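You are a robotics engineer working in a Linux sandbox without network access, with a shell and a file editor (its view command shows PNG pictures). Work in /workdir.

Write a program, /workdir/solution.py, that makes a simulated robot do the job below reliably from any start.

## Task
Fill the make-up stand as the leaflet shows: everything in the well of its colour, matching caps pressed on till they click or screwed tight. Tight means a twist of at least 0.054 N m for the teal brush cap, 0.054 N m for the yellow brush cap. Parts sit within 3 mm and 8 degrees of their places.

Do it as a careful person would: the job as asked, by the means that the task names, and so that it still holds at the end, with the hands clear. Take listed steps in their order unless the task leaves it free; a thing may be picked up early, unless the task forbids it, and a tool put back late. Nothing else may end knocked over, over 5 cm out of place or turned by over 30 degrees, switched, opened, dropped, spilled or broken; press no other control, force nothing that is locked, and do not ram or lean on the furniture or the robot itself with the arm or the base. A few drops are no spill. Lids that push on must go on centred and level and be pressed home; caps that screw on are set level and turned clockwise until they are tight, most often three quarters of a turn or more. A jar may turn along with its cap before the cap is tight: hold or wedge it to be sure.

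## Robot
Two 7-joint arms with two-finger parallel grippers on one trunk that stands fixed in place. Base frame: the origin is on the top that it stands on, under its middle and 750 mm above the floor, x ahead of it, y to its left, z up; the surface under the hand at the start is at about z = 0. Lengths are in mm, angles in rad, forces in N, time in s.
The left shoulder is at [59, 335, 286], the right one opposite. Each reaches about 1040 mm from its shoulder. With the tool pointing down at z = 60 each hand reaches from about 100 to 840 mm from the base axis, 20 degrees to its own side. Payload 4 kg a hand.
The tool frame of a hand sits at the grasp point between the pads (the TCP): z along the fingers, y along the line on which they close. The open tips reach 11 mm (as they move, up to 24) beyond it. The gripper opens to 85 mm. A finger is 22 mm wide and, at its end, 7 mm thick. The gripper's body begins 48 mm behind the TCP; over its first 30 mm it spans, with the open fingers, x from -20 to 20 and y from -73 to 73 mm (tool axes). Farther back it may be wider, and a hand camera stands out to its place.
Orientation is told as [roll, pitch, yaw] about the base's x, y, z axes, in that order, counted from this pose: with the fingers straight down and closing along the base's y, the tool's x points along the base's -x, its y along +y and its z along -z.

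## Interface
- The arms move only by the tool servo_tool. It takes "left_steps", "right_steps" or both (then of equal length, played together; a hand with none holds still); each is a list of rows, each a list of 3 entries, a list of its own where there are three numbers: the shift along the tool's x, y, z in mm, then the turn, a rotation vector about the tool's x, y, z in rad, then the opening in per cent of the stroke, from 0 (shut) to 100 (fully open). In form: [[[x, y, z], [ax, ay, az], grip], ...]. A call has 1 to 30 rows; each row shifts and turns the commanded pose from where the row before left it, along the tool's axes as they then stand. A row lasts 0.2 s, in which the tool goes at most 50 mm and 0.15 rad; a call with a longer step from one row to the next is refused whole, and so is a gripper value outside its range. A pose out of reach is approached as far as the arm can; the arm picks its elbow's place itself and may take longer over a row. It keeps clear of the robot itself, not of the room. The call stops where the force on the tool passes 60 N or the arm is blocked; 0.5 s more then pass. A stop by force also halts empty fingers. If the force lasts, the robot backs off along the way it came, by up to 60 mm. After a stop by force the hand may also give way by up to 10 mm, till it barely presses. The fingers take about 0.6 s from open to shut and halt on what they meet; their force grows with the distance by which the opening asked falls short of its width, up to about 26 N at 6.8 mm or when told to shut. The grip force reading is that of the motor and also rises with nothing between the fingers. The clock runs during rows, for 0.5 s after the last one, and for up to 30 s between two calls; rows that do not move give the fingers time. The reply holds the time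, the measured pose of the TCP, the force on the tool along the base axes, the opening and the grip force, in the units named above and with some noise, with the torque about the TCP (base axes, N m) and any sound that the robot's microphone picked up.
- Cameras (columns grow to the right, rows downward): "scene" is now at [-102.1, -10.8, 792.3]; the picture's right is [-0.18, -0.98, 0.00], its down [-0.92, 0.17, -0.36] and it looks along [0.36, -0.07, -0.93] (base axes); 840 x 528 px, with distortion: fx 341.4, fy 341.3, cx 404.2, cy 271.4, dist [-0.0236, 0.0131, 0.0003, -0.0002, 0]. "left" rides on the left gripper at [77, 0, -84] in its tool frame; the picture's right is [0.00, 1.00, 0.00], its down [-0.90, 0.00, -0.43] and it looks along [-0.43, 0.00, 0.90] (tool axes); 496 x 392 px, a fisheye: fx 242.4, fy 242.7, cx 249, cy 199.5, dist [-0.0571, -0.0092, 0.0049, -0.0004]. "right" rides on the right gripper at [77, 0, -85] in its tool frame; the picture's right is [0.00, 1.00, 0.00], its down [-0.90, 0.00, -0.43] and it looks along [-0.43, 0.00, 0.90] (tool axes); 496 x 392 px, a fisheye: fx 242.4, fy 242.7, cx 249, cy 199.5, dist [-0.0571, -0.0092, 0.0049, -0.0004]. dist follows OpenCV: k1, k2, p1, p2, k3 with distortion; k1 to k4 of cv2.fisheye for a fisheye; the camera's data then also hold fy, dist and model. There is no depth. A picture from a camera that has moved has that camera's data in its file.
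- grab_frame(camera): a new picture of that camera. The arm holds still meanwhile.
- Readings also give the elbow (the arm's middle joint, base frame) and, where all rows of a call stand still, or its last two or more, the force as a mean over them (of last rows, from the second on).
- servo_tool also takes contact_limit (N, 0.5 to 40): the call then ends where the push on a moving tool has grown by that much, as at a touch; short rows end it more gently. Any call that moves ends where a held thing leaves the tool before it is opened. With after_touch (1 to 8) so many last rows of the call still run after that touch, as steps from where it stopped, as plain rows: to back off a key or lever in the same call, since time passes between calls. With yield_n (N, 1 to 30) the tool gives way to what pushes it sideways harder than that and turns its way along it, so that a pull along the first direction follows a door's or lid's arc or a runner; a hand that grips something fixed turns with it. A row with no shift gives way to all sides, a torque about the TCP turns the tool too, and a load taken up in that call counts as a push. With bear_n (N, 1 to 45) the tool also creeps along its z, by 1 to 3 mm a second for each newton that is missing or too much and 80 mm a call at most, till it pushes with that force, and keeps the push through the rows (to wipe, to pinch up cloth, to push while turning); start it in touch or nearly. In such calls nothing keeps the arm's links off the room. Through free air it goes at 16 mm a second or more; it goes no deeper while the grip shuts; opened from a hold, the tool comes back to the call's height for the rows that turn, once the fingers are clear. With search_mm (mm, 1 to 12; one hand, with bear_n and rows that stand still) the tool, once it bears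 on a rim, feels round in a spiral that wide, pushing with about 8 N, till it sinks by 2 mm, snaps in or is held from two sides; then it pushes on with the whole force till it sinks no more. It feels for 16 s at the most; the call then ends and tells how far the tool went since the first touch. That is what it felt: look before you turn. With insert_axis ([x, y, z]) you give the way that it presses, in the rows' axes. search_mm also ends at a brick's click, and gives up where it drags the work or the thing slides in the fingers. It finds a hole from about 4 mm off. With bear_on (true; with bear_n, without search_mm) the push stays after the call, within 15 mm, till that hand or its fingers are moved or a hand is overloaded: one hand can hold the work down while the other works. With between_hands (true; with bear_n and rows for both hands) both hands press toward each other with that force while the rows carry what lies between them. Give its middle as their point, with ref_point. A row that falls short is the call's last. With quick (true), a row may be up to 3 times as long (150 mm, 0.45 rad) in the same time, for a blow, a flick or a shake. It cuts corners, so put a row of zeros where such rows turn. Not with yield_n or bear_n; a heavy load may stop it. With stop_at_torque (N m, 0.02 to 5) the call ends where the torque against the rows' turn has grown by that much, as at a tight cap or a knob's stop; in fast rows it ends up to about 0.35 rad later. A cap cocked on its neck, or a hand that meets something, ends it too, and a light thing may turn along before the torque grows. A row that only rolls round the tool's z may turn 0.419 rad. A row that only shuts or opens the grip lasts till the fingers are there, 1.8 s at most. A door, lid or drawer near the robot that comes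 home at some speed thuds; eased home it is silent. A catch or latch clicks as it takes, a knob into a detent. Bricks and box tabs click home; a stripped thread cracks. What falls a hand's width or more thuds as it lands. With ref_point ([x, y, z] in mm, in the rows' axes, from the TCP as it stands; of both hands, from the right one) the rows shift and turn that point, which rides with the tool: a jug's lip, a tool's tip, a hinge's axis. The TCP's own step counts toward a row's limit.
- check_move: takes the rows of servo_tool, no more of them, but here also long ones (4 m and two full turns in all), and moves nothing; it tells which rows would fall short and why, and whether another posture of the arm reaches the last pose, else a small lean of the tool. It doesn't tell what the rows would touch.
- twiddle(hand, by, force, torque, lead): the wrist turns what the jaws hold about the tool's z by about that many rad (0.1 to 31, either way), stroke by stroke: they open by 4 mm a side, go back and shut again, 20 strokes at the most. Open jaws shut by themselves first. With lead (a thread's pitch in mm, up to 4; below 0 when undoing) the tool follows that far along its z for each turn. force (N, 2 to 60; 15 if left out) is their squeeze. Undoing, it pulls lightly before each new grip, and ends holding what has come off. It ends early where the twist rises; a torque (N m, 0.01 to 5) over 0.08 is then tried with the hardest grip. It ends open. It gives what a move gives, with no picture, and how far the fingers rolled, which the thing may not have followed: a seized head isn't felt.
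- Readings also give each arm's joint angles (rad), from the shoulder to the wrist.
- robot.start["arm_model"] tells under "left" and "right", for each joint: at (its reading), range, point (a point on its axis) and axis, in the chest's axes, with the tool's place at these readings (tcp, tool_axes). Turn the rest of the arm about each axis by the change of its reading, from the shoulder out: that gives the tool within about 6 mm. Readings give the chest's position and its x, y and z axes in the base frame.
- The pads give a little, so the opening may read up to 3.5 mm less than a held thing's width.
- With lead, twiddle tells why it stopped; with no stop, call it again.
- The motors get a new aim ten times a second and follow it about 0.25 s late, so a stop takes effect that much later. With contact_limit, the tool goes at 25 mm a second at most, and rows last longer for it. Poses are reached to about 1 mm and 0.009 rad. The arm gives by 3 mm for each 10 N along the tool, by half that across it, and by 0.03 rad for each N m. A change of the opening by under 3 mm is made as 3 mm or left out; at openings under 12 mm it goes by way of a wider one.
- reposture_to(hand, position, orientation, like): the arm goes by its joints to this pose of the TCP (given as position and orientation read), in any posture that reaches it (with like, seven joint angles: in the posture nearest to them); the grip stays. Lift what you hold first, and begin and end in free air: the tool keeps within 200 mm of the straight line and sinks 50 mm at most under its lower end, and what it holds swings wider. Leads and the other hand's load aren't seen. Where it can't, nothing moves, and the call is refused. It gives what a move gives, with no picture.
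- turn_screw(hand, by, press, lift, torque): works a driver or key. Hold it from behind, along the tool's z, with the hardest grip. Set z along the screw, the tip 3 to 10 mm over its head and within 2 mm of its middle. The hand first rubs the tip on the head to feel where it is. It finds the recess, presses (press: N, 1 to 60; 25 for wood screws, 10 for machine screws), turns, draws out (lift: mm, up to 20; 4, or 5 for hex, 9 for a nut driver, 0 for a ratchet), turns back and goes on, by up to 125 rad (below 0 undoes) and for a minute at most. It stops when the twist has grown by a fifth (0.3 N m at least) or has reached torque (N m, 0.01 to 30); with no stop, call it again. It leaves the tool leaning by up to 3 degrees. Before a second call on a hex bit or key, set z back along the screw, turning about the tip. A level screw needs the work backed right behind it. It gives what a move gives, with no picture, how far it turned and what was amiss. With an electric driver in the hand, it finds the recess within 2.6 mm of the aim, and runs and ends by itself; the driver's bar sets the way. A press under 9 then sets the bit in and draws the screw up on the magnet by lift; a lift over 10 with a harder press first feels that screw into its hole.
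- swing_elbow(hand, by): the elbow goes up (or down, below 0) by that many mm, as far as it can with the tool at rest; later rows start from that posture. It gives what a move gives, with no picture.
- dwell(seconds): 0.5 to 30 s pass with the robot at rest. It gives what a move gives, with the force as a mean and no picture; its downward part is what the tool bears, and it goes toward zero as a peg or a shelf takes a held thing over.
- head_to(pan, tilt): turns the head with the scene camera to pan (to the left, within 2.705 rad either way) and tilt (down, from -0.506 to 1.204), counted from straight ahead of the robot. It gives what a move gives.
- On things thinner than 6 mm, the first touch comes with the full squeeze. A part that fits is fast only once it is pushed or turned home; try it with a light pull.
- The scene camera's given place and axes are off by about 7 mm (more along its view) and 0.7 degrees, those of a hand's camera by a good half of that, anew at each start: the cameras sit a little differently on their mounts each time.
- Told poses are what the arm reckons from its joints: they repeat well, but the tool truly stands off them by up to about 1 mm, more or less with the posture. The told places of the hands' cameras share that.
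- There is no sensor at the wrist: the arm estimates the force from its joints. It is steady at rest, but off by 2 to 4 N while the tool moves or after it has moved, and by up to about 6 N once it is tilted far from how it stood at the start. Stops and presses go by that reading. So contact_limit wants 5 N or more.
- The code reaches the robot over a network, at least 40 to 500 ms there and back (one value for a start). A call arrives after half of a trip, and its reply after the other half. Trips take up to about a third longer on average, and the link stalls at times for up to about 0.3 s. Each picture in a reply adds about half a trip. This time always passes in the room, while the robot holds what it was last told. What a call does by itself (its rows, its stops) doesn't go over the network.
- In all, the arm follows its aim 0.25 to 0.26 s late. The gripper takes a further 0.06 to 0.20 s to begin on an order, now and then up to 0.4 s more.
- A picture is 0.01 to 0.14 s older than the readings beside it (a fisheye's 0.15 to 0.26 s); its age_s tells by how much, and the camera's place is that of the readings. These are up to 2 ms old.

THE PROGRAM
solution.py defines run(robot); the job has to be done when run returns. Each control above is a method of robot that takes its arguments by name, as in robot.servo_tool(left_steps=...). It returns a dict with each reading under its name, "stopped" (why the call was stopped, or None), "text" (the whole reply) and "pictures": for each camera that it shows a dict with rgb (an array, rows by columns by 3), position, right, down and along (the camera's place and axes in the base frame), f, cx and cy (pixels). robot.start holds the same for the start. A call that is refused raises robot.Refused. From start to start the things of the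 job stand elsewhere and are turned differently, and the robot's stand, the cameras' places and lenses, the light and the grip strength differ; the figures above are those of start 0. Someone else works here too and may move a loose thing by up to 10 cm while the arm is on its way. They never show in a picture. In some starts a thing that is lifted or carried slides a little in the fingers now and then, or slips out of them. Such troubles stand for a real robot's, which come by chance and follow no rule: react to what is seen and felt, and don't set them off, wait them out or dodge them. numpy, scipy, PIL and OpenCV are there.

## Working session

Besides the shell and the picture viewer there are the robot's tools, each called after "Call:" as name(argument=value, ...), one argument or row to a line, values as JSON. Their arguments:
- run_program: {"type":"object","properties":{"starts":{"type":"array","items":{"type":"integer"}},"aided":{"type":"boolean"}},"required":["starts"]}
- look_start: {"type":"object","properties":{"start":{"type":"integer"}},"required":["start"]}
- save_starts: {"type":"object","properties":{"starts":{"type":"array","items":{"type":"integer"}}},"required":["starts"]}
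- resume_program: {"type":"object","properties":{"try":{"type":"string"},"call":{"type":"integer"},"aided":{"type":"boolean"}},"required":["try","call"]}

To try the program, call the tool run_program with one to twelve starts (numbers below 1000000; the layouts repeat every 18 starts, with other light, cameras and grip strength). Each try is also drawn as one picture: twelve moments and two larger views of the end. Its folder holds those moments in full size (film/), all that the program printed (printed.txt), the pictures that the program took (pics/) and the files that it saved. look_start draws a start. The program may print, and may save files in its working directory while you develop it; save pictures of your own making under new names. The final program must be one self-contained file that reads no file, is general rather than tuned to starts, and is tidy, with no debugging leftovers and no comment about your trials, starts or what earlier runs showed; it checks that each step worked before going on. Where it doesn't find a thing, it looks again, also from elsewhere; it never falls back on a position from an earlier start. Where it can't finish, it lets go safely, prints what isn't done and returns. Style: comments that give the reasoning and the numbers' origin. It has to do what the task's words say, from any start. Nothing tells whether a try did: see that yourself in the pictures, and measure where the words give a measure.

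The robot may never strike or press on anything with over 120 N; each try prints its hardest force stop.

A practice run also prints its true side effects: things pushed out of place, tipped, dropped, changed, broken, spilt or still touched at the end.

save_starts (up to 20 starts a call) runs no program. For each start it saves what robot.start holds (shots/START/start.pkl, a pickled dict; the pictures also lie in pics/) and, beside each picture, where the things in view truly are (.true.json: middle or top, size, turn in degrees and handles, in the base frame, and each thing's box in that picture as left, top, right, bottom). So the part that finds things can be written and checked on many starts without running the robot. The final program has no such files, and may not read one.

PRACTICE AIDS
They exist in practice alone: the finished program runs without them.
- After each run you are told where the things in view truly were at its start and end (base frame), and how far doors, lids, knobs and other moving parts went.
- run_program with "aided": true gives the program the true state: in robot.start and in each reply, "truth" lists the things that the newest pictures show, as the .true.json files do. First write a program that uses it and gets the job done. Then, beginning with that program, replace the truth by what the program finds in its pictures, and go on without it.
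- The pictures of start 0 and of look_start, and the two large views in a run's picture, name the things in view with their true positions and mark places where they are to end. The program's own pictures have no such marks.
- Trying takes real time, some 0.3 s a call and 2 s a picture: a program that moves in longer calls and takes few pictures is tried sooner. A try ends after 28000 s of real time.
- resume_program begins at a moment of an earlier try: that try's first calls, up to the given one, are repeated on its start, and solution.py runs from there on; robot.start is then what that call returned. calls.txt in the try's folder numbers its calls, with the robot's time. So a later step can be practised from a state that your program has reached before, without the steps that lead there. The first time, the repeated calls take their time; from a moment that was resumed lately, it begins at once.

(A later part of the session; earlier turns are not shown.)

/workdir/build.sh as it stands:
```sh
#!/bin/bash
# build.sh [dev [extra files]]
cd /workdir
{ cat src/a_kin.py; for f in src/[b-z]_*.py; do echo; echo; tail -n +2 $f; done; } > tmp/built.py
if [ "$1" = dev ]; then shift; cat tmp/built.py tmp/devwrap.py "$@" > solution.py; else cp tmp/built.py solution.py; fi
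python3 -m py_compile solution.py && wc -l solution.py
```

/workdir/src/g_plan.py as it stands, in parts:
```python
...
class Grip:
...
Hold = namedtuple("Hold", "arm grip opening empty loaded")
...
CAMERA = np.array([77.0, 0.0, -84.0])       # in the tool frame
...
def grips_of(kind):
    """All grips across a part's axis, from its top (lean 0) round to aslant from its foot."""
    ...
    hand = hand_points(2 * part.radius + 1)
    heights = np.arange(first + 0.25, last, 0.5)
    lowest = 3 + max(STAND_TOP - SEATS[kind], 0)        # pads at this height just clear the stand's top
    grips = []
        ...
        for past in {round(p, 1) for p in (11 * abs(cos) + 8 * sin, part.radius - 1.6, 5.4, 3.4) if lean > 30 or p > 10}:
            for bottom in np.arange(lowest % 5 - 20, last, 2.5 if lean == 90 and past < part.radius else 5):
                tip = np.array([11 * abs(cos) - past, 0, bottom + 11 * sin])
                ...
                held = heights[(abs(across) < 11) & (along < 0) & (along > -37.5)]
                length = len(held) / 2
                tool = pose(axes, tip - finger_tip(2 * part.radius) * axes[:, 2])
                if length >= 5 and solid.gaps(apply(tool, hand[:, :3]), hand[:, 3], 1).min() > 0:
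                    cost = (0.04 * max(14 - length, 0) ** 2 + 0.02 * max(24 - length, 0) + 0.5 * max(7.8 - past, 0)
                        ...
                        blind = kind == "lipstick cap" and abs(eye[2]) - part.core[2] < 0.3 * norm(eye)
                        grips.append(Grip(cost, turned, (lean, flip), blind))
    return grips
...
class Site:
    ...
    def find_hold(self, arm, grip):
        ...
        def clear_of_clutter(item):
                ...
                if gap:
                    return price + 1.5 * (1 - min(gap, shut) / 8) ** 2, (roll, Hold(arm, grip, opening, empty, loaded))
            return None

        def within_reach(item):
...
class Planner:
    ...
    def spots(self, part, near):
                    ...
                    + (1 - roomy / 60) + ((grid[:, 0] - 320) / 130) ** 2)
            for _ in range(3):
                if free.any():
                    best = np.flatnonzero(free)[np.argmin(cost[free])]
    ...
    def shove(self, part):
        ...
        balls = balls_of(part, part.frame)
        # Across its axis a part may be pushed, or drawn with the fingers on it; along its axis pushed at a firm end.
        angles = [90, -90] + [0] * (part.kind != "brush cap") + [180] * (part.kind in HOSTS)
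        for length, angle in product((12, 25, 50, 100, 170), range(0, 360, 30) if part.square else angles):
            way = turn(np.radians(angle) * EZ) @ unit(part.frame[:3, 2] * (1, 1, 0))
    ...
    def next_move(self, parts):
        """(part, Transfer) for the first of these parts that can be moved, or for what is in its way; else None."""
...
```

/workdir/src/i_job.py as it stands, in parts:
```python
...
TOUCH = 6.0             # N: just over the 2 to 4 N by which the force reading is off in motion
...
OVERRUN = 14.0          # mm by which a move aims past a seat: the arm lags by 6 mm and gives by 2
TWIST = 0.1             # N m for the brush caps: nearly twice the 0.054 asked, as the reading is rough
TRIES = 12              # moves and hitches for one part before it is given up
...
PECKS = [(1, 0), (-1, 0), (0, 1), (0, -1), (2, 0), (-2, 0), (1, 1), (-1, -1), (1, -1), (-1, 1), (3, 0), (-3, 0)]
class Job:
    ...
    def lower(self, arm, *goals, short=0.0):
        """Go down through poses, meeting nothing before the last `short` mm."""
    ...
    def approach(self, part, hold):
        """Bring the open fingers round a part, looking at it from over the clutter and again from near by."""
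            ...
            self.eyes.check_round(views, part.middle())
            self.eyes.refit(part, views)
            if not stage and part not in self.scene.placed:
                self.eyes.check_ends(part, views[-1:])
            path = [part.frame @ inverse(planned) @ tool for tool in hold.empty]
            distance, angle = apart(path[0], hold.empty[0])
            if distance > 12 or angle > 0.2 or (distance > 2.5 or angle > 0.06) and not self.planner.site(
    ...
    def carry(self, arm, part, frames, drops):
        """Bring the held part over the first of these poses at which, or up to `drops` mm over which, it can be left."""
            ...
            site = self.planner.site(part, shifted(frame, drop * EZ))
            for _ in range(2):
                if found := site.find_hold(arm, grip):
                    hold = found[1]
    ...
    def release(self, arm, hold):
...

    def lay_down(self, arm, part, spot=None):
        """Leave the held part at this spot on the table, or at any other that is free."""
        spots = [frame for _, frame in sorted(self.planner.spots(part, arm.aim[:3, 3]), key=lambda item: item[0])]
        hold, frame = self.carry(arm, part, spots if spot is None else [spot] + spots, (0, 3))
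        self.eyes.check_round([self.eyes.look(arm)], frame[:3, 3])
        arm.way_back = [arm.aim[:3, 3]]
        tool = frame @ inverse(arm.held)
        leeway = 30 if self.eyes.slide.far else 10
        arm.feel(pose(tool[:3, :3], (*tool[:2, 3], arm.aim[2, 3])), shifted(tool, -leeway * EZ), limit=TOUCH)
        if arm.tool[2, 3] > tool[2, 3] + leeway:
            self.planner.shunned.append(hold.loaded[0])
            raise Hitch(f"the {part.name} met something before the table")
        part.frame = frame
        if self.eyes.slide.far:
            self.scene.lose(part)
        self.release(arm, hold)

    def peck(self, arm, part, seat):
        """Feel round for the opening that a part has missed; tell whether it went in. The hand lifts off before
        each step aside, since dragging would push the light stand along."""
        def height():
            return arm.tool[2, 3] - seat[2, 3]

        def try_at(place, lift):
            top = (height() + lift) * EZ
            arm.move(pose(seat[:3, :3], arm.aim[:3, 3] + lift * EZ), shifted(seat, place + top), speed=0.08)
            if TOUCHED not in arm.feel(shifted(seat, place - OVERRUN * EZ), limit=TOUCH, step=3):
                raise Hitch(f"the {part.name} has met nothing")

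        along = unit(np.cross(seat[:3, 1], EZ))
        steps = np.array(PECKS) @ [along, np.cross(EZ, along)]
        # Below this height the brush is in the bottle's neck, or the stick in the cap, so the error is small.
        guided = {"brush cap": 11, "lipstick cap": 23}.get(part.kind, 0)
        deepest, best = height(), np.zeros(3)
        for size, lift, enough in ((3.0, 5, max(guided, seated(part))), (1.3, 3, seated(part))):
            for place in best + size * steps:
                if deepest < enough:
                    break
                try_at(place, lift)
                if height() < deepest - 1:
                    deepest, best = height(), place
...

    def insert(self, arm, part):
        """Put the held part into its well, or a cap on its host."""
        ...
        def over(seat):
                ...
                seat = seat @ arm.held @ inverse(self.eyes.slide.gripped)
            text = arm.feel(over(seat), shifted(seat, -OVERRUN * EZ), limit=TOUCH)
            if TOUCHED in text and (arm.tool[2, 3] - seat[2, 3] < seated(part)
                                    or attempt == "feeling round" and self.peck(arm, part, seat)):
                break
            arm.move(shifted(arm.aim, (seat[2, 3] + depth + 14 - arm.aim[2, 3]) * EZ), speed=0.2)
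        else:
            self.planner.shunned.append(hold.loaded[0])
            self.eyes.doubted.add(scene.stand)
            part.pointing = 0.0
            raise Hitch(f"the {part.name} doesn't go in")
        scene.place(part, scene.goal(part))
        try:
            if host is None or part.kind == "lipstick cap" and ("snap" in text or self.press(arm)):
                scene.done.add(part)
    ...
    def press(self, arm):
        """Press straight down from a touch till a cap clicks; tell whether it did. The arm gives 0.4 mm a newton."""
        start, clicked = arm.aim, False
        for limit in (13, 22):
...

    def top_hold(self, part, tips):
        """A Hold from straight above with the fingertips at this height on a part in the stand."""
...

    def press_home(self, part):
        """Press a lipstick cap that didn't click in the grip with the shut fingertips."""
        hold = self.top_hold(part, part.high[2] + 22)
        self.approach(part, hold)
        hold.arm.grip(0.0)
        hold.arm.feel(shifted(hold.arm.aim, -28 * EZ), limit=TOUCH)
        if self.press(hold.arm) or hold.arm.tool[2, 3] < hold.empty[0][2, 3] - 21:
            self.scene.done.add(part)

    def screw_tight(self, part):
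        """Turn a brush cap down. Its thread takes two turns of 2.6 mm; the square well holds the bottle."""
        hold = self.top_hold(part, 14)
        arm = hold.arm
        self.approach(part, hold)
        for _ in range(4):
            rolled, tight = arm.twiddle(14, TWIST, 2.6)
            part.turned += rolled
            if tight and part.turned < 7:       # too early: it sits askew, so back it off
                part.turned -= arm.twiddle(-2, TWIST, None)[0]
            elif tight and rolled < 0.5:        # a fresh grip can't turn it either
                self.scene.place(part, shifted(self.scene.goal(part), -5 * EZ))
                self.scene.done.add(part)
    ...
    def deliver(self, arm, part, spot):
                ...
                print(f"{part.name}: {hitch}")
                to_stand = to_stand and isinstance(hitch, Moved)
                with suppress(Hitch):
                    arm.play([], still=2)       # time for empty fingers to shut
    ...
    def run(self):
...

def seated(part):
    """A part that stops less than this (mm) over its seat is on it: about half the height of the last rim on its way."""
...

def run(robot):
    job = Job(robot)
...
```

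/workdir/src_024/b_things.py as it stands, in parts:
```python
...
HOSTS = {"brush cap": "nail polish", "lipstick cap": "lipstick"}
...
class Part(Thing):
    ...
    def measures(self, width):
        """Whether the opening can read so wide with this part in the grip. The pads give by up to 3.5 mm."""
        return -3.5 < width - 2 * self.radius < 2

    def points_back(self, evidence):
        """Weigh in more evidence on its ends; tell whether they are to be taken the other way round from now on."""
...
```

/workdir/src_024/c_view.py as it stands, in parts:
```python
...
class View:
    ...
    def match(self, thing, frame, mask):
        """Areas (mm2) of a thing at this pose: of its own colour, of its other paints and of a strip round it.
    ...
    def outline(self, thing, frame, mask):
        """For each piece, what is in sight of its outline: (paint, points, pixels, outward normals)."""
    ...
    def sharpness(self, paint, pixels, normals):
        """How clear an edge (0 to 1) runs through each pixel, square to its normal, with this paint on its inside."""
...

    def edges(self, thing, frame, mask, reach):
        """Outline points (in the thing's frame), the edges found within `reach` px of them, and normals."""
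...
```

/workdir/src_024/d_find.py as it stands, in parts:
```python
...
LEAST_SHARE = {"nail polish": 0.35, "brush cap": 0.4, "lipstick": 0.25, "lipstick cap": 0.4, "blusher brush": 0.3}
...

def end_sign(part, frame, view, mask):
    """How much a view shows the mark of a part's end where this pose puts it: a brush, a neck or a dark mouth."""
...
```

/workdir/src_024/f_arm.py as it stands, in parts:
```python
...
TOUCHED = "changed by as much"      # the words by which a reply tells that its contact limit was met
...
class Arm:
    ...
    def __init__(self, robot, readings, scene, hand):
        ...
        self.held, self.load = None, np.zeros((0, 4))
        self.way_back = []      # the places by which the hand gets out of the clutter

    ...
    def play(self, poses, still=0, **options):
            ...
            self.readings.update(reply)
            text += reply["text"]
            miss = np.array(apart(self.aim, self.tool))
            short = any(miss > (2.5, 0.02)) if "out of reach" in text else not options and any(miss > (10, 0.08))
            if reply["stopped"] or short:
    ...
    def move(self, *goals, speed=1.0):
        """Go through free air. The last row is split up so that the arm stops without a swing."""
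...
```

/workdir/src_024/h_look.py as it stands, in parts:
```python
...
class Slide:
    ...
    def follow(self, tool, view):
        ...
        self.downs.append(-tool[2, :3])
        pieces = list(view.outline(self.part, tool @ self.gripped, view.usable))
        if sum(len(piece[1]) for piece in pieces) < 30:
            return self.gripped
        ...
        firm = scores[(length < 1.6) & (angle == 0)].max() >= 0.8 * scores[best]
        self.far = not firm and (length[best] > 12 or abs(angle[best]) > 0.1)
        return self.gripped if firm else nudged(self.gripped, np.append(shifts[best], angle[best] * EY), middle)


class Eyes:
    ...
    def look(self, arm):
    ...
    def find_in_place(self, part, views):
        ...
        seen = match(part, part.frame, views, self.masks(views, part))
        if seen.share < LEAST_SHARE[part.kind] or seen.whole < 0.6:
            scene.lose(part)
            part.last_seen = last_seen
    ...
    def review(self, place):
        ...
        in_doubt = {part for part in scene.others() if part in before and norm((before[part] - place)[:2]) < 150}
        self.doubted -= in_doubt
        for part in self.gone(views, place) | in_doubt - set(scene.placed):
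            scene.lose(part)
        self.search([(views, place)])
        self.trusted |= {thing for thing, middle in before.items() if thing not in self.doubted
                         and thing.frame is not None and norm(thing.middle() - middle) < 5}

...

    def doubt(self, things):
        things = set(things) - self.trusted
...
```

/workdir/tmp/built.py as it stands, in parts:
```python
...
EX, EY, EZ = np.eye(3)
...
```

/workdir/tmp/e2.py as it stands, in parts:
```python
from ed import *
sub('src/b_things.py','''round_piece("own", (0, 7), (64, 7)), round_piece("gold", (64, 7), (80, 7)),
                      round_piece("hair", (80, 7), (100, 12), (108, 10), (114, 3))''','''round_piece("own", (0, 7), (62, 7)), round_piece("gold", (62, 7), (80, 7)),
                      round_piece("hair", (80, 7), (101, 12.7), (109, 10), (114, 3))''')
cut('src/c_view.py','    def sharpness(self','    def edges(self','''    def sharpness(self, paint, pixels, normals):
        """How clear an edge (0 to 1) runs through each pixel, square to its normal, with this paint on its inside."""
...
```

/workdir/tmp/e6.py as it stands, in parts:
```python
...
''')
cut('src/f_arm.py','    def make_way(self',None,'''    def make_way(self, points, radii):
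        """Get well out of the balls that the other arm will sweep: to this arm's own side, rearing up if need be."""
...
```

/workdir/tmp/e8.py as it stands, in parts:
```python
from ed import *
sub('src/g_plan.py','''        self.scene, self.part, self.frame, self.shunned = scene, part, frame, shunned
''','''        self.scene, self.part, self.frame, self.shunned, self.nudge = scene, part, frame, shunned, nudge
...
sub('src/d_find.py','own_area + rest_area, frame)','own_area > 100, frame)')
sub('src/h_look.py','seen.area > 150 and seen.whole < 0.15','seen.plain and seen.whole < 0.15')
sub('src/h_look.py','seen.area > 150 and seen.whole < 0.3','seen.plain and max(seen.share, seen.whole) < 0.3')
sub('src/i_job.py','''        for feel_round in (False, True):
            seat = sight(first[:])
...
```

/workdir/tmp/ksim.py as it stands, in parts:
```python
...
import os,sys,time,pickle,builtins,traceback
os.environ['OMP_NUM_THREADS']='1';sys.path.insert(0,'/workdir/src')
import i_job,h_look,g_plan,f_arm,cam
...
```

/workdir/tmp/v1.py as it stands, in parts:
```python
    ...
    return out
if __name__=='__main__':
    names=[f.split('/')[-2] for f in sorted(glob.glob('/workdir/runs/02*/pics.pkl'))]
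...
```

```bash
cd /workdir/tmp; python3 - <<'E'
import pickle,numpy as np,re
np.set_printoptions(precision=2,suppress=True,linewidth=200)
D=pickle.load(open('v1.pkl','rb'))
def met(d):
    a=d[5];return np.array([a[0,1],a[0,0]/max(a[0,1],1),a[1,0]/max(a[1,1],1),a[2,0]/max(a[2,1],1),d[6],d[7]])
H=[d for d in D if d[0]=='hand']
for d in sorted(H,key=lambda d:met(d)[5]-met(d)[3])[:16]: print(d[1:4],round(d[4]),met(d))
last=None
for d in H:
    if 'blusher' in d[3] and d[1]!=last:
        last=d[1];L=[l for l in open(f'/workdir/runs/{d[1]}/log.txt') if 'PLAN' in l and 'blusher' in l];print(d[1],re.search(r'\w+ \(.*\)',L[0])[0],met(d))
E
python3 rp.py 024_start9 t1300 t1397 t1290 -n
```

```text
('024_start15', 172, 'teal nail polish') 37 [699.67   0.76   0.43   0.48  93.     0.36]
('020_start7', 624, 'pink lipstick') 38 [232.82   0.     0.23   0.29  68.     0.19]
('024_start15', 166, 'teal nail polish') 32 [635.5    0.7    0.23   0.38  91.     0.33]
('020_start9', 784, 'yellow brush cap') 6 [679.39   0.52   0.19   0.23  82.     0.23]
('020_start6', 1187, 'blue blusher brush') 1 [0. 0. 0. 0. 0. 0.]
('024_start7', 979, 'orange lipstick cap') 3 [689.22   0.95   0.     0.25  39.     0.28]
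('021_start3', 533, 'yellow brush cap') 1 [566.74   0.81   0.     0.32  45.     0.39]
('021_start14', 836, 'pink lipstick cap') 3 [817.92   0.59   0.     0.1   41.     0.18]
('021_start11', 1257, 'blue blusher brush') 0 [ 0.    0.    0.5   0.   55.    0.09]
('024_start5', 1027, 'blue blusher brush') 0 [ 0.    0.    0.56  0.   49.    0.11]
('024_start9', 1300, 'blue blusher brush') 2 [ 0.    0.    0.42  0.   73.    0.11]
('024_start9', 1396, 'blue blusher brush') 16 [ 0.    0.    0.4   0.   72.    0.12]
('024_start9', 288, 'teal brush cap') 2 [752.23   0.7    0.2    0.15  75.     0.29]
('024_start12', 274, 'yellow nail polish') 4 [1020.94    0.82    0.22    0.     90.      0.15]
('024_start15', 1519, 'blue blusher brush') 3 [ 0.    0.    0.49  0.   92.    0.15]
('021_start2', 267, 'teal brush cap') 0 [565.45   0.86   0.     0.31  46.     0.46]
020_start15 left (35, 0) [ 0.    0.    0.51  0.   45.    0.48]
020_start4 left (35, 0) [ 0.    0.    0.37  0.   63.    0.28]
020_start6 left (35, 1) [687.84   0.82   0.55   0.   121.     0.65]
020_start7 left (35, 0) [ 0.    0.    0.53  0.   50.    0.34]
020_start9 left (35, 1) [702.01   0.72   0.47   0.   114.     0.58]
021_start11 left (35, 0) [ 0.    0.    0.5   0.   55.    0.09]
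021_start14 left (35, 0) [ 0.    0.    0.53  0.   41.    0.2 ]
021_start16 left (35, 0) [ 0.    0.    0.5   0.   40.    0.27]
021_start17 left (55, 0) [159.24   0.19   0.44   0.   162.     0.32]
021_start2 left (35, 1) [690.07   0.75   0.54   0.   105.     0.63]
021_start3 left (35, 1) [658.95   0.63   0.71   0.   102.     0.64]
024_start0 left (35, 1) [676.17   0.77   0.56   0.   118.     0.53]
024_start12 left (35, 0) [ 0.    0.    0.53  0.   66.    0.17]
024_start13 left (35, 1) [700.54   0.7    0.58   0.   109.     0.62]
024_start15 left (35, 1) [689.75   0.8    0.58   0.   104.     0.63]
024_start5 left (35, 0) [ 0.    0.    0.56  0.   49.    0.11]
024_start7 left (35, 0) [ 0.    0.    0.52  0.   69.    0.49]
024_start9 left (35, 0) [ 0.    0.    0.42  0.   73.    0.11]
```

View /workdir/tmp/o.png

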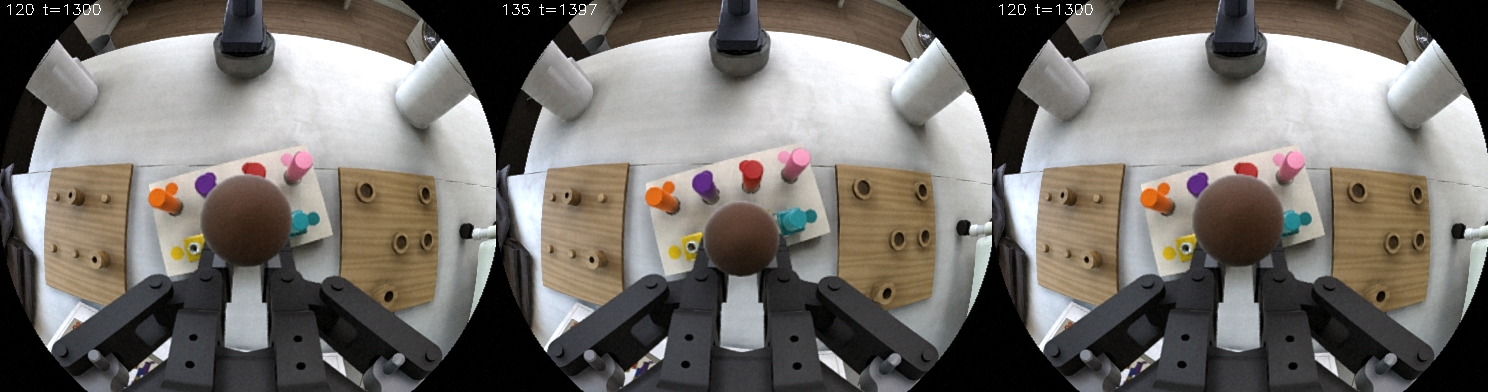

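```bash
cd /workdir/tmp; cat > v3.py <<'E'
from rp import *
import re
D=[]
for f in sorted(glob.glob('/workdir/runs/0*/log.txt')):
    name=f.split('/')[-2]
    if name[:3]<(sys.argv[1] if len(sys.argv)>1 else '020'): continue
    L=open(f).read().split('\n');r=None;out=[]
    for i,l in enumerate(L):
        if 'PLAN' in l and 'NONE' not in l: sl=eval(re.search(r'\(.*\)',l)[0]);up='1.0]' in l.split('->')[0].split('z[')[1][:22] and float(l.split('z[')[1].split(']')[0].split(',')[2])>.9;out=[]
        if ' pic ' in l: k=int(l.split()[-1])-1
        if 'deliver.insert.feel' in l: out.append((k,np.array(re.search(r'\[(.*?)\]',l)[1].split(),float)))
        if 'insert.release.grip' in l and out:
            r=r or R(name);k0=out[0][0];e=r.P[k0];sc=r.scene(k0+1);p=sc.by[e['part']];tool=e['tool'][e['cam']];T=r.truth(k0)
            if not T: continue
            h=sc.host(p);al=unit(np.cross(tool[:3,1],EZ));ac=np.cross(EZ,al);B=np.array([al,ac])
            held=np.mean([np.array(r.truth(j)[p.name]['centre'])-p.middle(r.P[j]['tool'][e['cam']]@e['held']) for j in (k0-1,k0)],0)
            fin=r.truth(k0+len(out))[p.name]['centre'] if h is None else T[h.name]['centre']
            goal=np.array(fin)-sc.goal(p)[:3,3]
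            ex=p.middle(pose(tool[:3,:3],out[0][1])@e['held'])-sc.goal(p)[:3,3]
            D.append((p.kind,up,sl[1],sl[0],len(out)==1,B@held,B@goal,B@ex,e['cam'],name));out=[]
pickle.dump(D,open('v3.pkl','wb'))
for key in sorted({d[:3] for d in D}):
    E=[d for d in D if d[:3]==key and abs(d[5]).max()<4 and abs(d[6]).max()<4]
    if len(E)<3: continue
    rel=np.array([d[5]-d[6] for d in E]);ex=np.array([d[7] for d in E])
    print(key,len(E),'lean',int(np.median([d[3] for d in E])),'first ok %.2f'%np.mean([d[4] for d in E]),'rel',rel.mean(0),rel.std(0),'exec',ex.mean(0),ex.std(0))
E
python3 v3.py
```

```text
('blusher brush', True, 0) 9 lean 35 first ok 0.78 rel [-0.    0.01] [0.51 0.55] exec [-0.3  -0.11] [0.34 0.37]
('blusher brush', True, 1) 5 lean 35 first ok 0.80 rel [0.65 0.35] [1.01 0.37] exec [-0.74 -0.02] [0.69 0.36]
('brush cap', False, 0) 11 lean 55 first ok 0.45 rel [-0.44 -0.61] [1.19 0.75] exec [-0.71 -0.11] [0.56 0.29]
('brush cap', False, 1) 24 lean 50 first ok 0.46 rel [-0.64  0.35] [1.39 0.82] exec [ 0.51 -0.12] [0.59 0.37]
('lipstick', False, 0) 6 lean 55 first ok 0.83 rel [-0.01 -0.35] [0.87 1.13] exec [-0.67  0.05] [0.33 0.51]
('lipstick', False, 1) 12 lean 45 first ok 0.92 rel [ 0.2  -0.06] [0.93 0.58] exec [0.07 0.06] [0.61 0.48]
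('lipstick', True, 0) 33 lean 0 first ok 1.00 rel [ 0.02 -0.1 ] [0.62 0.46] exec [-0.11  0.05] [0.49 0.32]
('lipstick', True, 1) 22 lean 12 first ok 0.91 rel [-0.04  0.28] [0.7  0.48] exec [ 0.18 -0.17] [0.63 0.34]
('lipstick cap', False, 0) 11 lean 45 first ok 0.91 rel [ 0.57 -0.39] [0.51 0.84] exec [-0.52  0.19] [0.49 0.43]
('lipstick cap', False, 1) 6 lean 35 first ok 0.50 rel [-2.16  0.05] [1.06 0.45] exec [ 0.29 -0.26] [0.24 0.21]
('lipstick cap', True, 0) 35 lean 0 first ok 0.94 rel [0.45 0.14] [0.5  0.62] exec [-0.15  0.  ] [0.41 0.47]
('lipstick cap', True, 1) 16 lean 18 first ok 0.81 rel [0.42 0.37] [0.82 0.71] exec [ 0.26 -0.39] [0.57 0.36]
('nail polish', False, 0) 3 lean 55 first ok 1.00 rel [0.28 0.17] [0.29 0.23] exec [-0.51 -0.14] [0.12 0.14]
('nail polish', False, 1) 6 lean 50 first ok 0.83 rel [ 0.13 -0.04] [0.27 0.36] exec [ 0.08 -0.11] [0.31 0.39]
('nail polish', True, 0) 20 lean 12 first ok 1.00 rel [ 0.17 -0.26] [0.44 0.45] exec [-0.14  0.25] [0.27 0.36]
('nail polish', True, 1) 6 lean 12 first ok 1.00 rel [ 0.37 -0.03] [0.44 0.31] exec [-0.27  0.02] [0.46 0.37]
```

```bash
cd /workdir; cat tmp/ed.py; cat > tmp/mc.py <<'E'
"""mc.py n seed: dropped parts rolled till contact; how many can't be got at"""
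import os,sys,time,pickle
os.environ['OMP_NUM_THREADS']='1';sys.path.insert(0,os.environ.get('SRC','/workdir/src'))
from i_job import *
import cam,multiprocessing as mp
cv2.setNumThreads(1);np.set_printoptions(precision=1,suppress=True,linewidth=200)
def shoved(p,f,h):
    d=(h.loaded[1]-h.loaded[0])[:3,3]
    if h.opening: z=(h.empty[0]@inverse(h.grip.tool))[:3,2];return nudged(f,np.append(0*EZ,EZ*np.arcsin(np.cross(f[:3,2],z)[2])),apply(f,p.core))
    return shifted(f,d/2 if abs(norm(d)-11)<.1 else d-3*unit(d))
def case(n):
    g=np.random.default_rng(n);i=n%18;F=pickle.load(open(f'/workdir/tmp/found{i}.pkl','rb'));Rm=pickle.load(open(f'/workdir/tmp/room{i}.pkl','rb'))
    sc=Scene();sc.boards={h:Thing(h,[box_piece('wood',BOARD_HALF,BOARD_TOP)],flat_pose(*b[:2,3],0,yaw_of(b))) for h,b in F['boards'].items()}
    sc.furnish(*Rm[:2]);sc.cloth=Rm[2];sc.move_stand(F['stand']);k=g.integers(13);p=sc.parts[k]
    for q in sc.parts:
        if q is not p and STEPS.index(q.kind)<=STEPS.index(p.kind): sc.place(q,sc.goal(q));sc.done.add(q)
        else: q.frame=F['parts'][q.name]
        q.pointing=1.
    c=p.middle()+(sc.goal(p)[:3,3]-p.middle())*g.uniform(0,1)**2;cl=sc.clutter(p)
    def free(f):
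        b=balls_of(p,f);return cl.gaps(b[:,:3],b[:,3],9).min()>-1.5 and sc.room.gaps(b[:,:3],b[:,3],9).min()>-5 and sc.ground().gaps(b[:,:3],b[:,3],9).min()>-2.5 and sc.over_cloth(p.middle(f)*(1,1,0))>-3
    while True:
        x,y=c[:2]+g.normal(size=2)*40;fl=sc.floor_at(np.array([x,y,0.]));yaw=g.uniform(0,6.28);f=p.lying(x,y,fl,yaw)
        if free(f): break
    for _ in range(0 if p.square else int(g.exponential(40))):
        x,y=np.array([x,y])+heading(yaw+np.pi/2)[:2];f2=p.lying(x,y,min(fl,sc.floor_at(np.array([x,y,0.])-10*heading(yaw+np.pi/2))),yaw)
        if not free(f2): break
        fl=apply(f2,p.core)[2]-p.radius
        if sc.floor_at(np.array([x,y,0.]))>fl-1: f=f2
    p.frame=f;return sc,p
def one(n):
    sc,p=case(n);rd=dict(cam.start(n%18));arms=[Arm(None,rd,sc,h) for h in HANDS];arms[0].other,arms[1].other=arms[::-1];pl=Planner(sc,arms)
    t0=time.process_time();f0=p.frame;sh=0
    for k in range(8):
        r=pl.next_move([p])
        if not r: p.frame=f0;pickle.dump((sc,[p],None),open(f'/workdir/tmp/stuck_m{n}.pkl','wb'));break
        if r[1].shove: p.frame=shoved(p,p.frame,r[1].hold);sh+=1
        elif r[0] is p: break
        else: r[0].frame=r[1].spot
    else: r=None
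    return n,p.name,p.middle(f0),bool(r),sh,r and r[1].hold.grip.cost,time.process_time()-t0
if __name__=='__main__':
    L=range(int(sys.argv[1]),int(sys.argv[2])) if len(sys.argv)==3 else [int(a) for a in sys.argv[1].split(',')]
    with mp.Pool(2) as P: D=P.map(one,L,1)
    for d in D:
        if not d[3]: print(*d[:3],'shoves',d[4],round(d[6]))
    print(len(D),'stuck',','.join(str(d[0]) for d in D if not d[3]),'shoved',sum(d[4]>0 for d in D),'poor grips',sum(bool(d[5] and d[5]>4) for d in D),'cpu',round(sum(d[6] for d in D)))
E
cd tmp; time timeout 560 python3 mc.py 0 200
```

```text
def sub(path, old, new, count=1):
    path = '/workdir/' + path; s = open(path).read()
    assert s.count(old) >= 1, (path, old[:60])
    open(path, 'w').write(s.replace(old, new, count))
def cut(path, start, end, new):
    path = '/workdir/' + path; s = open(path).read()
    a = s.index(start); b = s.index(end, a) if end else len(s)
    open(path, 'w').write(s[:a] + new + s[b:]); return s[a:b]
real	9m20.019s
user	0m0.672s
sys	0m0.202s
```

```bash
cd /workdir/tmp; pkill -f mc.py; pkill -f ksim.py; python3 - <<'E'
from ed import *
sub('tmp/mc.py',"""D=P.map(one,L,1)
    for d in D:
        if not d[3]: print(*d[:3],'shoves',d[4],round(d[6]))""","""
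        D=[]
        for d in P.imap_unordered(one,L):
            D.append(d)
            if not d[3] or d[6]>30: print(*d[:4],'shoves',d[4],round(d[6]),flush=True)""")
E
SRC=/workdir/src_024 nohup python3 mc.py 0 150 > m0.txt 2>&1 &
python3 - <<'E'
from ed import *
# --- views
sub('src/c_view.py','''    def edges(self, thing, frame, mask, reach):''','''    def clarity(self, thing, frame, mask):
        """The sharpness within a pixel of each point of a thing's outline. The light background bleeds half a pixel into it."""
        return [value for paint, _, pixels, normals in self.outline(thing, frame, mask) if paint != "hole"
                for value in self.sharpness(paint, pixels + normals * [[[-1.5]], [[-0.5]], [[0.5]]], normals).max(0)]

    def edges(self, thing, frame, mask, reach):''')
E
sed -n 1,12p ../src/d_find.py; cat x_roll.py | head -30
```

```text
from c_view import *
# ---------------------------------------------------------------------------------------------
# Finding things
# ---------------------------------------------------------------------------------------------

# gain: the area (mm2 a view) that speaks for a pose. share: how much of the coloured pieces has their colour, less
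# what spills over the outline. whole: how much of all in sight has the right paints. plain: enough colour is in sight to tell.
Match = namedtuple("Match", "gain share whole plain frame")
LEAST_SHARE = {"nail polish": 0.35, "brush cap": 0.4, "lipstick": 0.25, "lipstick cap": 0.4, "blusher brush": 0.3}
CELL = 3.0
TABLE = np.stack(np.meshgrid(np.arange(0, 760, CELL), np.arange(-720, 800, CELL), 0.0, indexing="ij"), -1)[:, :, 0]



def _exp(j):
    P = {p.name: p for p in j.scene.parts}
    if P['yellow nail polish'].frame is None or norm(P['yellow nail polish'].middle() - (159, 267, 14)) > 6: return
    for name, angle, length in (('orange lipstick', None, 0), ('pink lipstick cap', None, 0), ('teal brush cap', None, 0), ('orange lipstick', 0, 25), ('pink lipstick cap', 0, 25), ('pink lipstick cap', 90, 25)):
        part = P[name]; before = part.frame
        try:
            if angle is None: hold = j.planner.swivel(part)
            else:
                site = j.planner.site(part, part.frame, nudge=8); way = turn(np.radians(angle) * EZ) @ unit(part.frame[:3, 2] * (1, 1, 0))
                site.frames, site.way_out, site.width, site.openings = part.frame[None], [(length + 3) * way], 0, [(0, 0)]
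                hold = cheapest([(0, (a, g)) for g in touches_of(part, way, -way) for a in j.arms], lambda it: site.find_hold(*it))[1]
            j.shove(part, hold); hold.arm.withdraw(); j.eyes.catch_up()
            log('EXP', name, angle, hold.grip.slant, 'went', part.middle() - part.middle(before), np.degrees(angle_between(before[:3, 2], part.frame[:3, 2])).round())
        except Exception as e:
            log('EXP fail', name, repr(e))
            for a in j.arms: a.withdraw()
            j.eyes.catch_up()
_wrap(Eyes, 'survey', None, lambda *a: _exp(_ST['job']))
```

```bash
cd /workdir/tmp; python3 - <<'E'
from ed import *
cut('src/c_view.py','    def clarity(self','    def edges(self','')
sub('src/d_find.py','''def end_sign(''','''def outline_marks(part, frame, views, masks):
    """How sharp a part's outline is at this pose (where it is right: over 0.33), and how much of a strip
    round it has the part's colour (where it is right, and its twin isn't near: under 0.2)."""
    shifts = [[[-1.5]], [[-0.5]], [[0.5]]]      # the light background bleeds half a pixel into the outline
    edges = [value for view, mask in zip(views, masks) for paint, _, pixels, normals in view.outline(part, frame, mask)
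             if paint != "hole" for value in view.sharpness(paint, pixels + shifts * normals, normals).max(0)]
    beyond, strip = sum(view.match(part, frame, mask)[2] for view, mask in zip(views, masks))
    return (np.mean(edges), beyond / max(strip, 1)) if len(edges) >= 30 else (1.0, 0.0)


def end_sign(''')
# --- eyes
sub('src/h_look.py','''        self.far = not firm and (length[best] > 12 or abs(angle[best]) > 0.1)
        return self.gripped if firm else nudged(self.gripped, np.append(shifts[best], angle[best] * EY), middle)
''','''        held = self.gripped if firm else nudged(self.gripped, np.append(shifts[best], angle[best] * EY), middle)
        sharp, spilt = outline_marks(self.part, tool @ held, [view], [view.usable])
        self.far = spilt > sharp or not firm and (length[best] > 12 or abs(angle[best]) > 0.1)
        return held
''')
sub('src/h_look.py','''        pieces = list(view.outline(self.part, tool @ self.gripped, view.usable))
''','''        pieces = [piece for piece in view.outline(self.part, tool @ self.gripped, view.usable) if piece[0] != "hair"]
''')
sub('src/h_look.py','''        if seen.share < LEAST_SHARE[part.kind] or seen.whole < 0.6:
''','''        if seen.share < LEAST_SHARE[part.kind] or seen.whole < 0.6 or not self.sits(part, views):
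''')
sub('src/h_look.py','''        self.doubted -= in_doubt
        for part in self.gone(views, place) | in_doubt - set(scene.placed):
            scene.lose(part)
''','''        self.doubted -= in_doubt
        amiss = {part for part in scene.done if norm((part.middle() - place)[:2]) < 130 and not self.sits(part, views)}
        amiss |= {cap for cap in scene.placed if scene.host(cap) in amiss}
        for part in amiss | self.gone(views, place) | in_doubt - set(scene.placed):
            scene.lose(part)
''')
sub('src/h_look.py','''    def doubt(self, things):''','''    def sits(self, part, views):
        """Whether a part looks as it should in the stand. A lipstick under its cap is out of sight."""
        if part.kind == "lipstick" and self.scene.cap_on(part):
            return True
        sharp, spilt = outline_marks(part, part.frame, views, self.masks(views, part))
        return sharp > 0.26 and (spilt < 0.2 or part.kind in HOSTS)

    def doubt(self, things):''')
# --- grips
sub('src/g_plan.py','''    heights = np.arange(first + 0.25, last, 0.5)
''','''    sleeve = 18 * (kind == "lipstick")      # thinner, but firm enough where the fingers get at nothing else
    heights = np.arange(first + 0.25, last + sleeve, 0.5)
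''')
sub('src/g_plan.py','''np.arange(lowest % 5 - 20, last, 2.5''','''np.arange(lowest % 5 - 20, last + sleeve, 2.5''')
sub('src/g_plan.py','''                length = len(held) / 2
''','''                by_sleeve = 50 < lean < 130 and sum(held > last) >= 28
                held = held[held < last] if any(held < last) else held
                length = sum(held < last) / 2
''')
sub('src/g_plan.py','''if length >= 5 and solid''','''if (length >= 5 or by_sleeve) and solid''')
sub('src/g_plan.py','''                        grips.append(Grip(cost, turned, (lean, flip), blind))''','''                        behind_hair = kind == "blusher brush" and not flip and 12 < lean < 55      # it hides the well
                        grips.append(Grip(cost + behind_hair, turned, (lean, flip), blind))''')
sub('src/b_things.py','''        """Whether the opening can read so wide with this part in the grip. The pads give by up to 3.5 mm."""
        return -3.5 < width - 2 * self.radius < 2''','''        """Whether the opening can read so wide with this part in the grip.

        The pads give by up to 3.5 mm, and a lipstick's sleeve is 4 mm thinner than its band."""
        return (-6 if self.kind == "lipstick" else -3.5) < width - 2 * self.radius < 2''')
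sub('src/g_plan.py','''                if gap:
                    return price + 1.5 * (1 - min(gap, shut) / 8) ** 2, (roll, Hold(arm, grip, opening, empty, loaded))
''','''                if gap:
                    sight = np.linspace(apply(empty[1], CAMERA), apply(self.frame, self.part.core), 20)[:-3]
                    price += 2 * (self.clutter.gaps(sight, 0, 1).min() < 0)     # the last look would be blocked
                    return price + 1.5 * (1 - min(gap, shut) / 8) ** 2, (roll, Hold(arm, grip, opening, empty, loaded))
''')
sub('src/g_plan.py','''        # Across its axis a part may be pushed, or drawn with the fingers on it; along its axis pushed at a firm end.
        angles = [90, -90] + [0] * (part.kind != "brush cap") + [180] * (part.kind in HOSTS)
''','''        # Across its axis a part may be pushed, or drawn with the fingers on it; along its axis pushed, but not at a brush.
        angles = [90, -90] + [0] * (part.kind != "brush cap") + [180]
''')
# --- arm
sub('src/f_arm.py','''        self.way_back = []  ''','''        self.clicked = False    # whether a snap has been heard since this was last reset
        self.way_back = []  ''')
sub('src/f_arm.py','''            text += reply["text"]
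''','''            text += reply["text"]
            self.clicked |= "snap" in text
''')
# --- job
cut('src/i_job.py','    def lay_down(','    def insert(','''    def lay_down(self, arm, part, spot=None):
        """Leave the held part at this spot on the table, or at any other that is free."""
        spots = [frame for _, frame in sorted(self.planner.spots(part, arm.aim[:3, 3]), key=lambda item: item[0])]
        # Where the hand can't lay it flat, its foot is set down and its top left to sink.
        spots += [nudged(frame, np.append(0 * EZ, slope * np.cross(frame[:3, 2], EZ)), frame[:3, 3])
                  for slope in (0.3, 0.7) for frame in spots if frame[2, 2] < 0.5]
        hold, frame = self.carry(arm, part, spots if spot is None else [spot] + spots, (0, 3))
        self.eyes.check_round([self.eyes.look(arm)], frame[:3, 3])
        arm.way_back = [arm.aim[:3, 3]]
        tool = frame @ inverse(arm.held)
        unsure = self.eyes.slide.far or 0.2 < frame[2, 2] < 0.9
        leeway = 40 if unsure else 10
        arm.feel(pose(tool[:3, :3], (*tool[:2, 3], arm.aim[2, 3])), shifted(tool, -leeway * EZ), limit=TOUCH)
        if arm.tool[2, 3] > tool[2, 3] + leeway:
            self.planner.shunned.append(hold.loaded[0])
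            raise Hitch(f"the {part.name} met something before the table")
        part.frame = frame
        if unsure:
            self.scene.lose(part)
        self.release(arm, hold)

    def peck(self, arm, part, seat):
        """Feel round for the opening that a part has missed; tell whether it went in. The hand lifts off before
        each step aside, since dragging would push the light stand along."""
        def height():
            return arm.tool[2, 3] - seat[2, 3]

        along = unit(np.cross(seat[:3, 1], EZ))
        steps = np.array(PECKS) @ [along, np.cross(EZ, along)]
        guided = 23 * (part.kind == "lipstick cap")     # below this height the stick is in the cap, so the error is small
        deepest, best = height(), np.zeros(3)
        for size, lift, enough in ((3.0, 5, max(guided, SEATED)), (1.3, 3, SEATED)):
            for place in best + size * steps:
                if deepest < enough:
                    break
                arm.move(pose(seat[:3, :3], arm.aim[:3, 3] + lift * EZ), shifted(seat, place + (height() + lift) * EZ),
                         speed=0.08)
                if not self.sink(arm, part, shifted(seat, place)):
                    raise Hitch(f"the {part.name} has met nothing")
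                if height() < deepest - 1:
                    deepest, best = height(), place
            if deepest > guided:
                break
        return height() < SEATED

    def sink(self, arm, part, *goals):
        """Lower the held part through poses and a little on; tell whether it met anything.
        A brush cap goes slowly, as a knock on its rim turns it between the pads."""
        return TOUCHED in arm.feel(*goals[:-1], shifted(goals[-1], -OVERRUN * EZ), limit=TOUCH,
                                   step=1.6 if part.kind == "brush cap" else 5 if goals[:-1] else 3)

''')
sub('src/i_job.py','''            text = arm.feel(over(seat), shifted(seat, -OVERRUN * EZ), limit=TOUCH)
            if TOUCHED in text and (arm.tool[2, 3] - seat[2, 3] < seated(part)
                                    or attempt == "feeling round" and self.peck(arm, part, seat)):
                break
''','''            if self.sink(arm, part, over(seat), seat) and (
                    arm.tool[2, 3] - seat[2, 3] < SEATED or attempt == "feeling round" and self.peck(arm, part, seat)):
                break
''')
sub('src/i_job.py','''        arm.way_back = [arm.aim[:3, 3]]
        self.lower(arm, over(seat)''','''        arm.way_back, arm.clicked = [arm.aim[:3, 3]], False
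        self.lower(arm, over(seat)''')
sub('src/i_job.py','''            self.eyes.doubted.add(scene.stand)
            part.pointing = 0.0
''','''            part.pointing = 0.0
''')
sub('src/i_job.py','''and ("snap" in text or self.press(arm)):''','''and self.press(arm):''')
sub('src/i_job.py','''        self.eyes.refit(part, views)

    # ---- making''','''        self.eyes.refit(part, views)
        if part in scene.done and not self.eyes.sits(part, views):
            self.eyes.doubt([part])

    # ---- making''')
cut('src/i_job.py','        start, clicked = arm.aim, False','    def top_hold','''        start = arm.aim
        for limit in (13, 22):
            if not arm.clicked:
                arm.feel(shifted(start, -12 * EZ), limit=limit, step=1.5)
        arm.move(arm.tool, speed=0.1)
        return arm.clicked

''')
cut('src/i_job.py','    def press_home','    def screw_tight','''    def press_home(self, part):
        """Press a lipstick cap that didn't click in the grip with the shut fingertips."""
        hold = self.top_hold(part, part.high[2] + 22)
        arm = hold.arm
        self.approach(part, hold)
        arm.grip(0.0)
        on_top, arm.clicked = shifted(arm.aim, -22 * EZ), False
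        if TOUCHED not in arm.feel(shifted(on_top, -7 * EZ), limit=TOUCH, step=1):      # the bare stick ends 8 mm lower
            self.scene.lose(part)
            raise Hitch(f"the {part.name} has come off")
        if self.press(arm) or arm.tool[2, 3] < on_top[2, 3] + 1:
            self.scene.done.add(part)

''')
sub('src/i_job.py','''            part.turned += rolled
''','''            part.turned += rolled
            if arm.width < 3:
                self.scene.lose(part)
                raise Hitch(f"the {part.name} has come off")
''')
sub('src/i_job.py','''                to_stand = to_stand and isinstance(hitch, Moved)
''','''                if to_stand and not isinstance(hitch, Moved):
                    to_stand = False
                    self.eyes.doubted.update([scene.stand] if arm.way_back else [])
''')
cut('src/i_job.py','def seated(part)','def run(robot)','')
sub('src/i_job.py','''TWIST = 0.1 ''','''# A part that stops less than this (mm) over its seat is in: a well is 16 mm deep, and a lipstick's sleeve 18 mm long.
# A brush cap may be left 6 mm up, on the bottle's neck, where its brush keeps it till the screwing hand centres it.
SEATED = 9.5
TWIST = 0.1 ''')
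sub('src/i_job.py','''        for _ in range(2):
            for kind in STEPS:''','''        for _ in range(3):
            for kind in STEPS:''')
E
cd ../src; OMP_NUM_THREADS=1 python3 -c "
from i_job import *
for k in STEPS: print(k,len(grips_of(k)))
print(sorted((round(g.cost,1),g.slant[0],round(g.tool[2,3])) for g in grips_of('lipstick') if g.cost>5.8 and g.slant[1]))"; cd ../src_024; python3 -c "
from i_job import *
print(len(grips_of('lipstick')))"; cat ../tmp/m0.txt
```

```text
nail polish 764
brush cap 766
lipstick 790
lipstick cap 900
blusher brush 780
[(np.float64(5.8), 114, 39), (np.float64(5.8), 126, 34), (np.float64(5.9), 45, 44), (np.float64(6.3), 55, 57), (np.float64(6.3), 70, 53), (np.float64(6.3), 90, 42), (np.float64(6.3), 90, 45), (np.float64(6.3), 90, 45), (np.float64(6.3), 140, -8), (np.float64(6.5), 102, 40), (np.float64(6.8), 126, 39), (np.float64(7.5), 90, 45), (np.float64(7.9), 55, 52), (np.float64(7.9), 70, 53), (np.float64(7.9), 114, 39), (np.float64(8.0), 102, 40), (np.float64(8.5), 70, 48), (np.float64(8.5), 90, 45), (np.float64(8.6), 55, 62), (np.float64(8.6), 70, 58), (np.float64(8.6), 90, 48), (np.float64(8.6), 90, 48), (np.float64(8.6), 90, 50), (np.float64(8.6), 90, 50), (np.float64(8.6), 102, 45), (np.float64(8.6), 102, 45), (np.float64(8.6), 114, 44), (np.float64(8.6), 126, 39), (np.float64(8.7), 126, 44), (np.float64(9.8), 90, 48), (np.float64(9.8), 90, 50), (np.float64(9.8), 102, 45), (np.float64(9.8), 114, 39), (np.float64(9.9), 70, 53), (np.float64(10.8), 90, 48), (np.float64(10.8), 90, 50), (np.float64(10.8), 102, 45)]
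702
3 purple lipstick cap [ 243.8 -195.    10. ] False shoves 0 12
1 purple lipstick [225.7  49.6   9.5] False shoves 0 22
7 blue blusher brush [409.6 131.   16.3] True shoves 0 37
9 red lipstick [200.1 203.   17.5] True shoves 0 34
12 orange lipstick [222.8  61.6   9.5] True shoves 0 34
13 orange lipstick cap [191.5 -63.1  10. ] True shoves 2 41
19 orange lipstick [218.3  63.2   9.5] True shoves 1 42
25 purple lipstick [585.4 415.2   9.5] False shoves 0 12
29 blue blusher brush [416.2 118.9  16.3] True shoves 0 49
34 teal nail polish [392.5 101.1  14. ] True shoves 0 31
39 blue blusher brush [403.4  71.   16.3] True shoves 0 32
```

```bash
cd /workdir/tmp; python3 - <<'E'
from ed import *
sub('src/i_job.py','''else 5 if goals[:-1] else 3)''','''else 4)''')
sub('src/i_job.py','''                    self.eyes.doubted.update([scene.stand] if arm.way_back else [])
''','''                    if arm.way_back:        # it happened down at the stand, where something may be amiss
                        self.eyes.doubted.add(scene.stand)
''')
E
cat > x_cap.py <<'E'

_sink = Job.sink
def _sink2(j, arm, part, *goals):
    if part.kind == 'brush cap':
        d = 1.5 * heading(np.random.default_rng().uniform(0, 6.28)); r = _sink(j, arm, part, *(shifted(g, d) for g in goals))
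        log('EXP sink', part.name, d, 'height', round(arm.tool[2, 3] - goals[-1][2, 3], 1)); return r
    return _sink(j, arm, part, *goals)
Job.sink = _sink2
def _stop(r, c, dt, j, kind):
    if kind == 'brush cap':
        j.eyes.review(j.scene.stand.middle()); raise _Cap()
_wrap(Job, 'do_step', None, _stop)
_CAP['t'] = 900
E
cd ..; ./build.sh dev tmp/x_cap.py
```

```text
2533 solution.py
```

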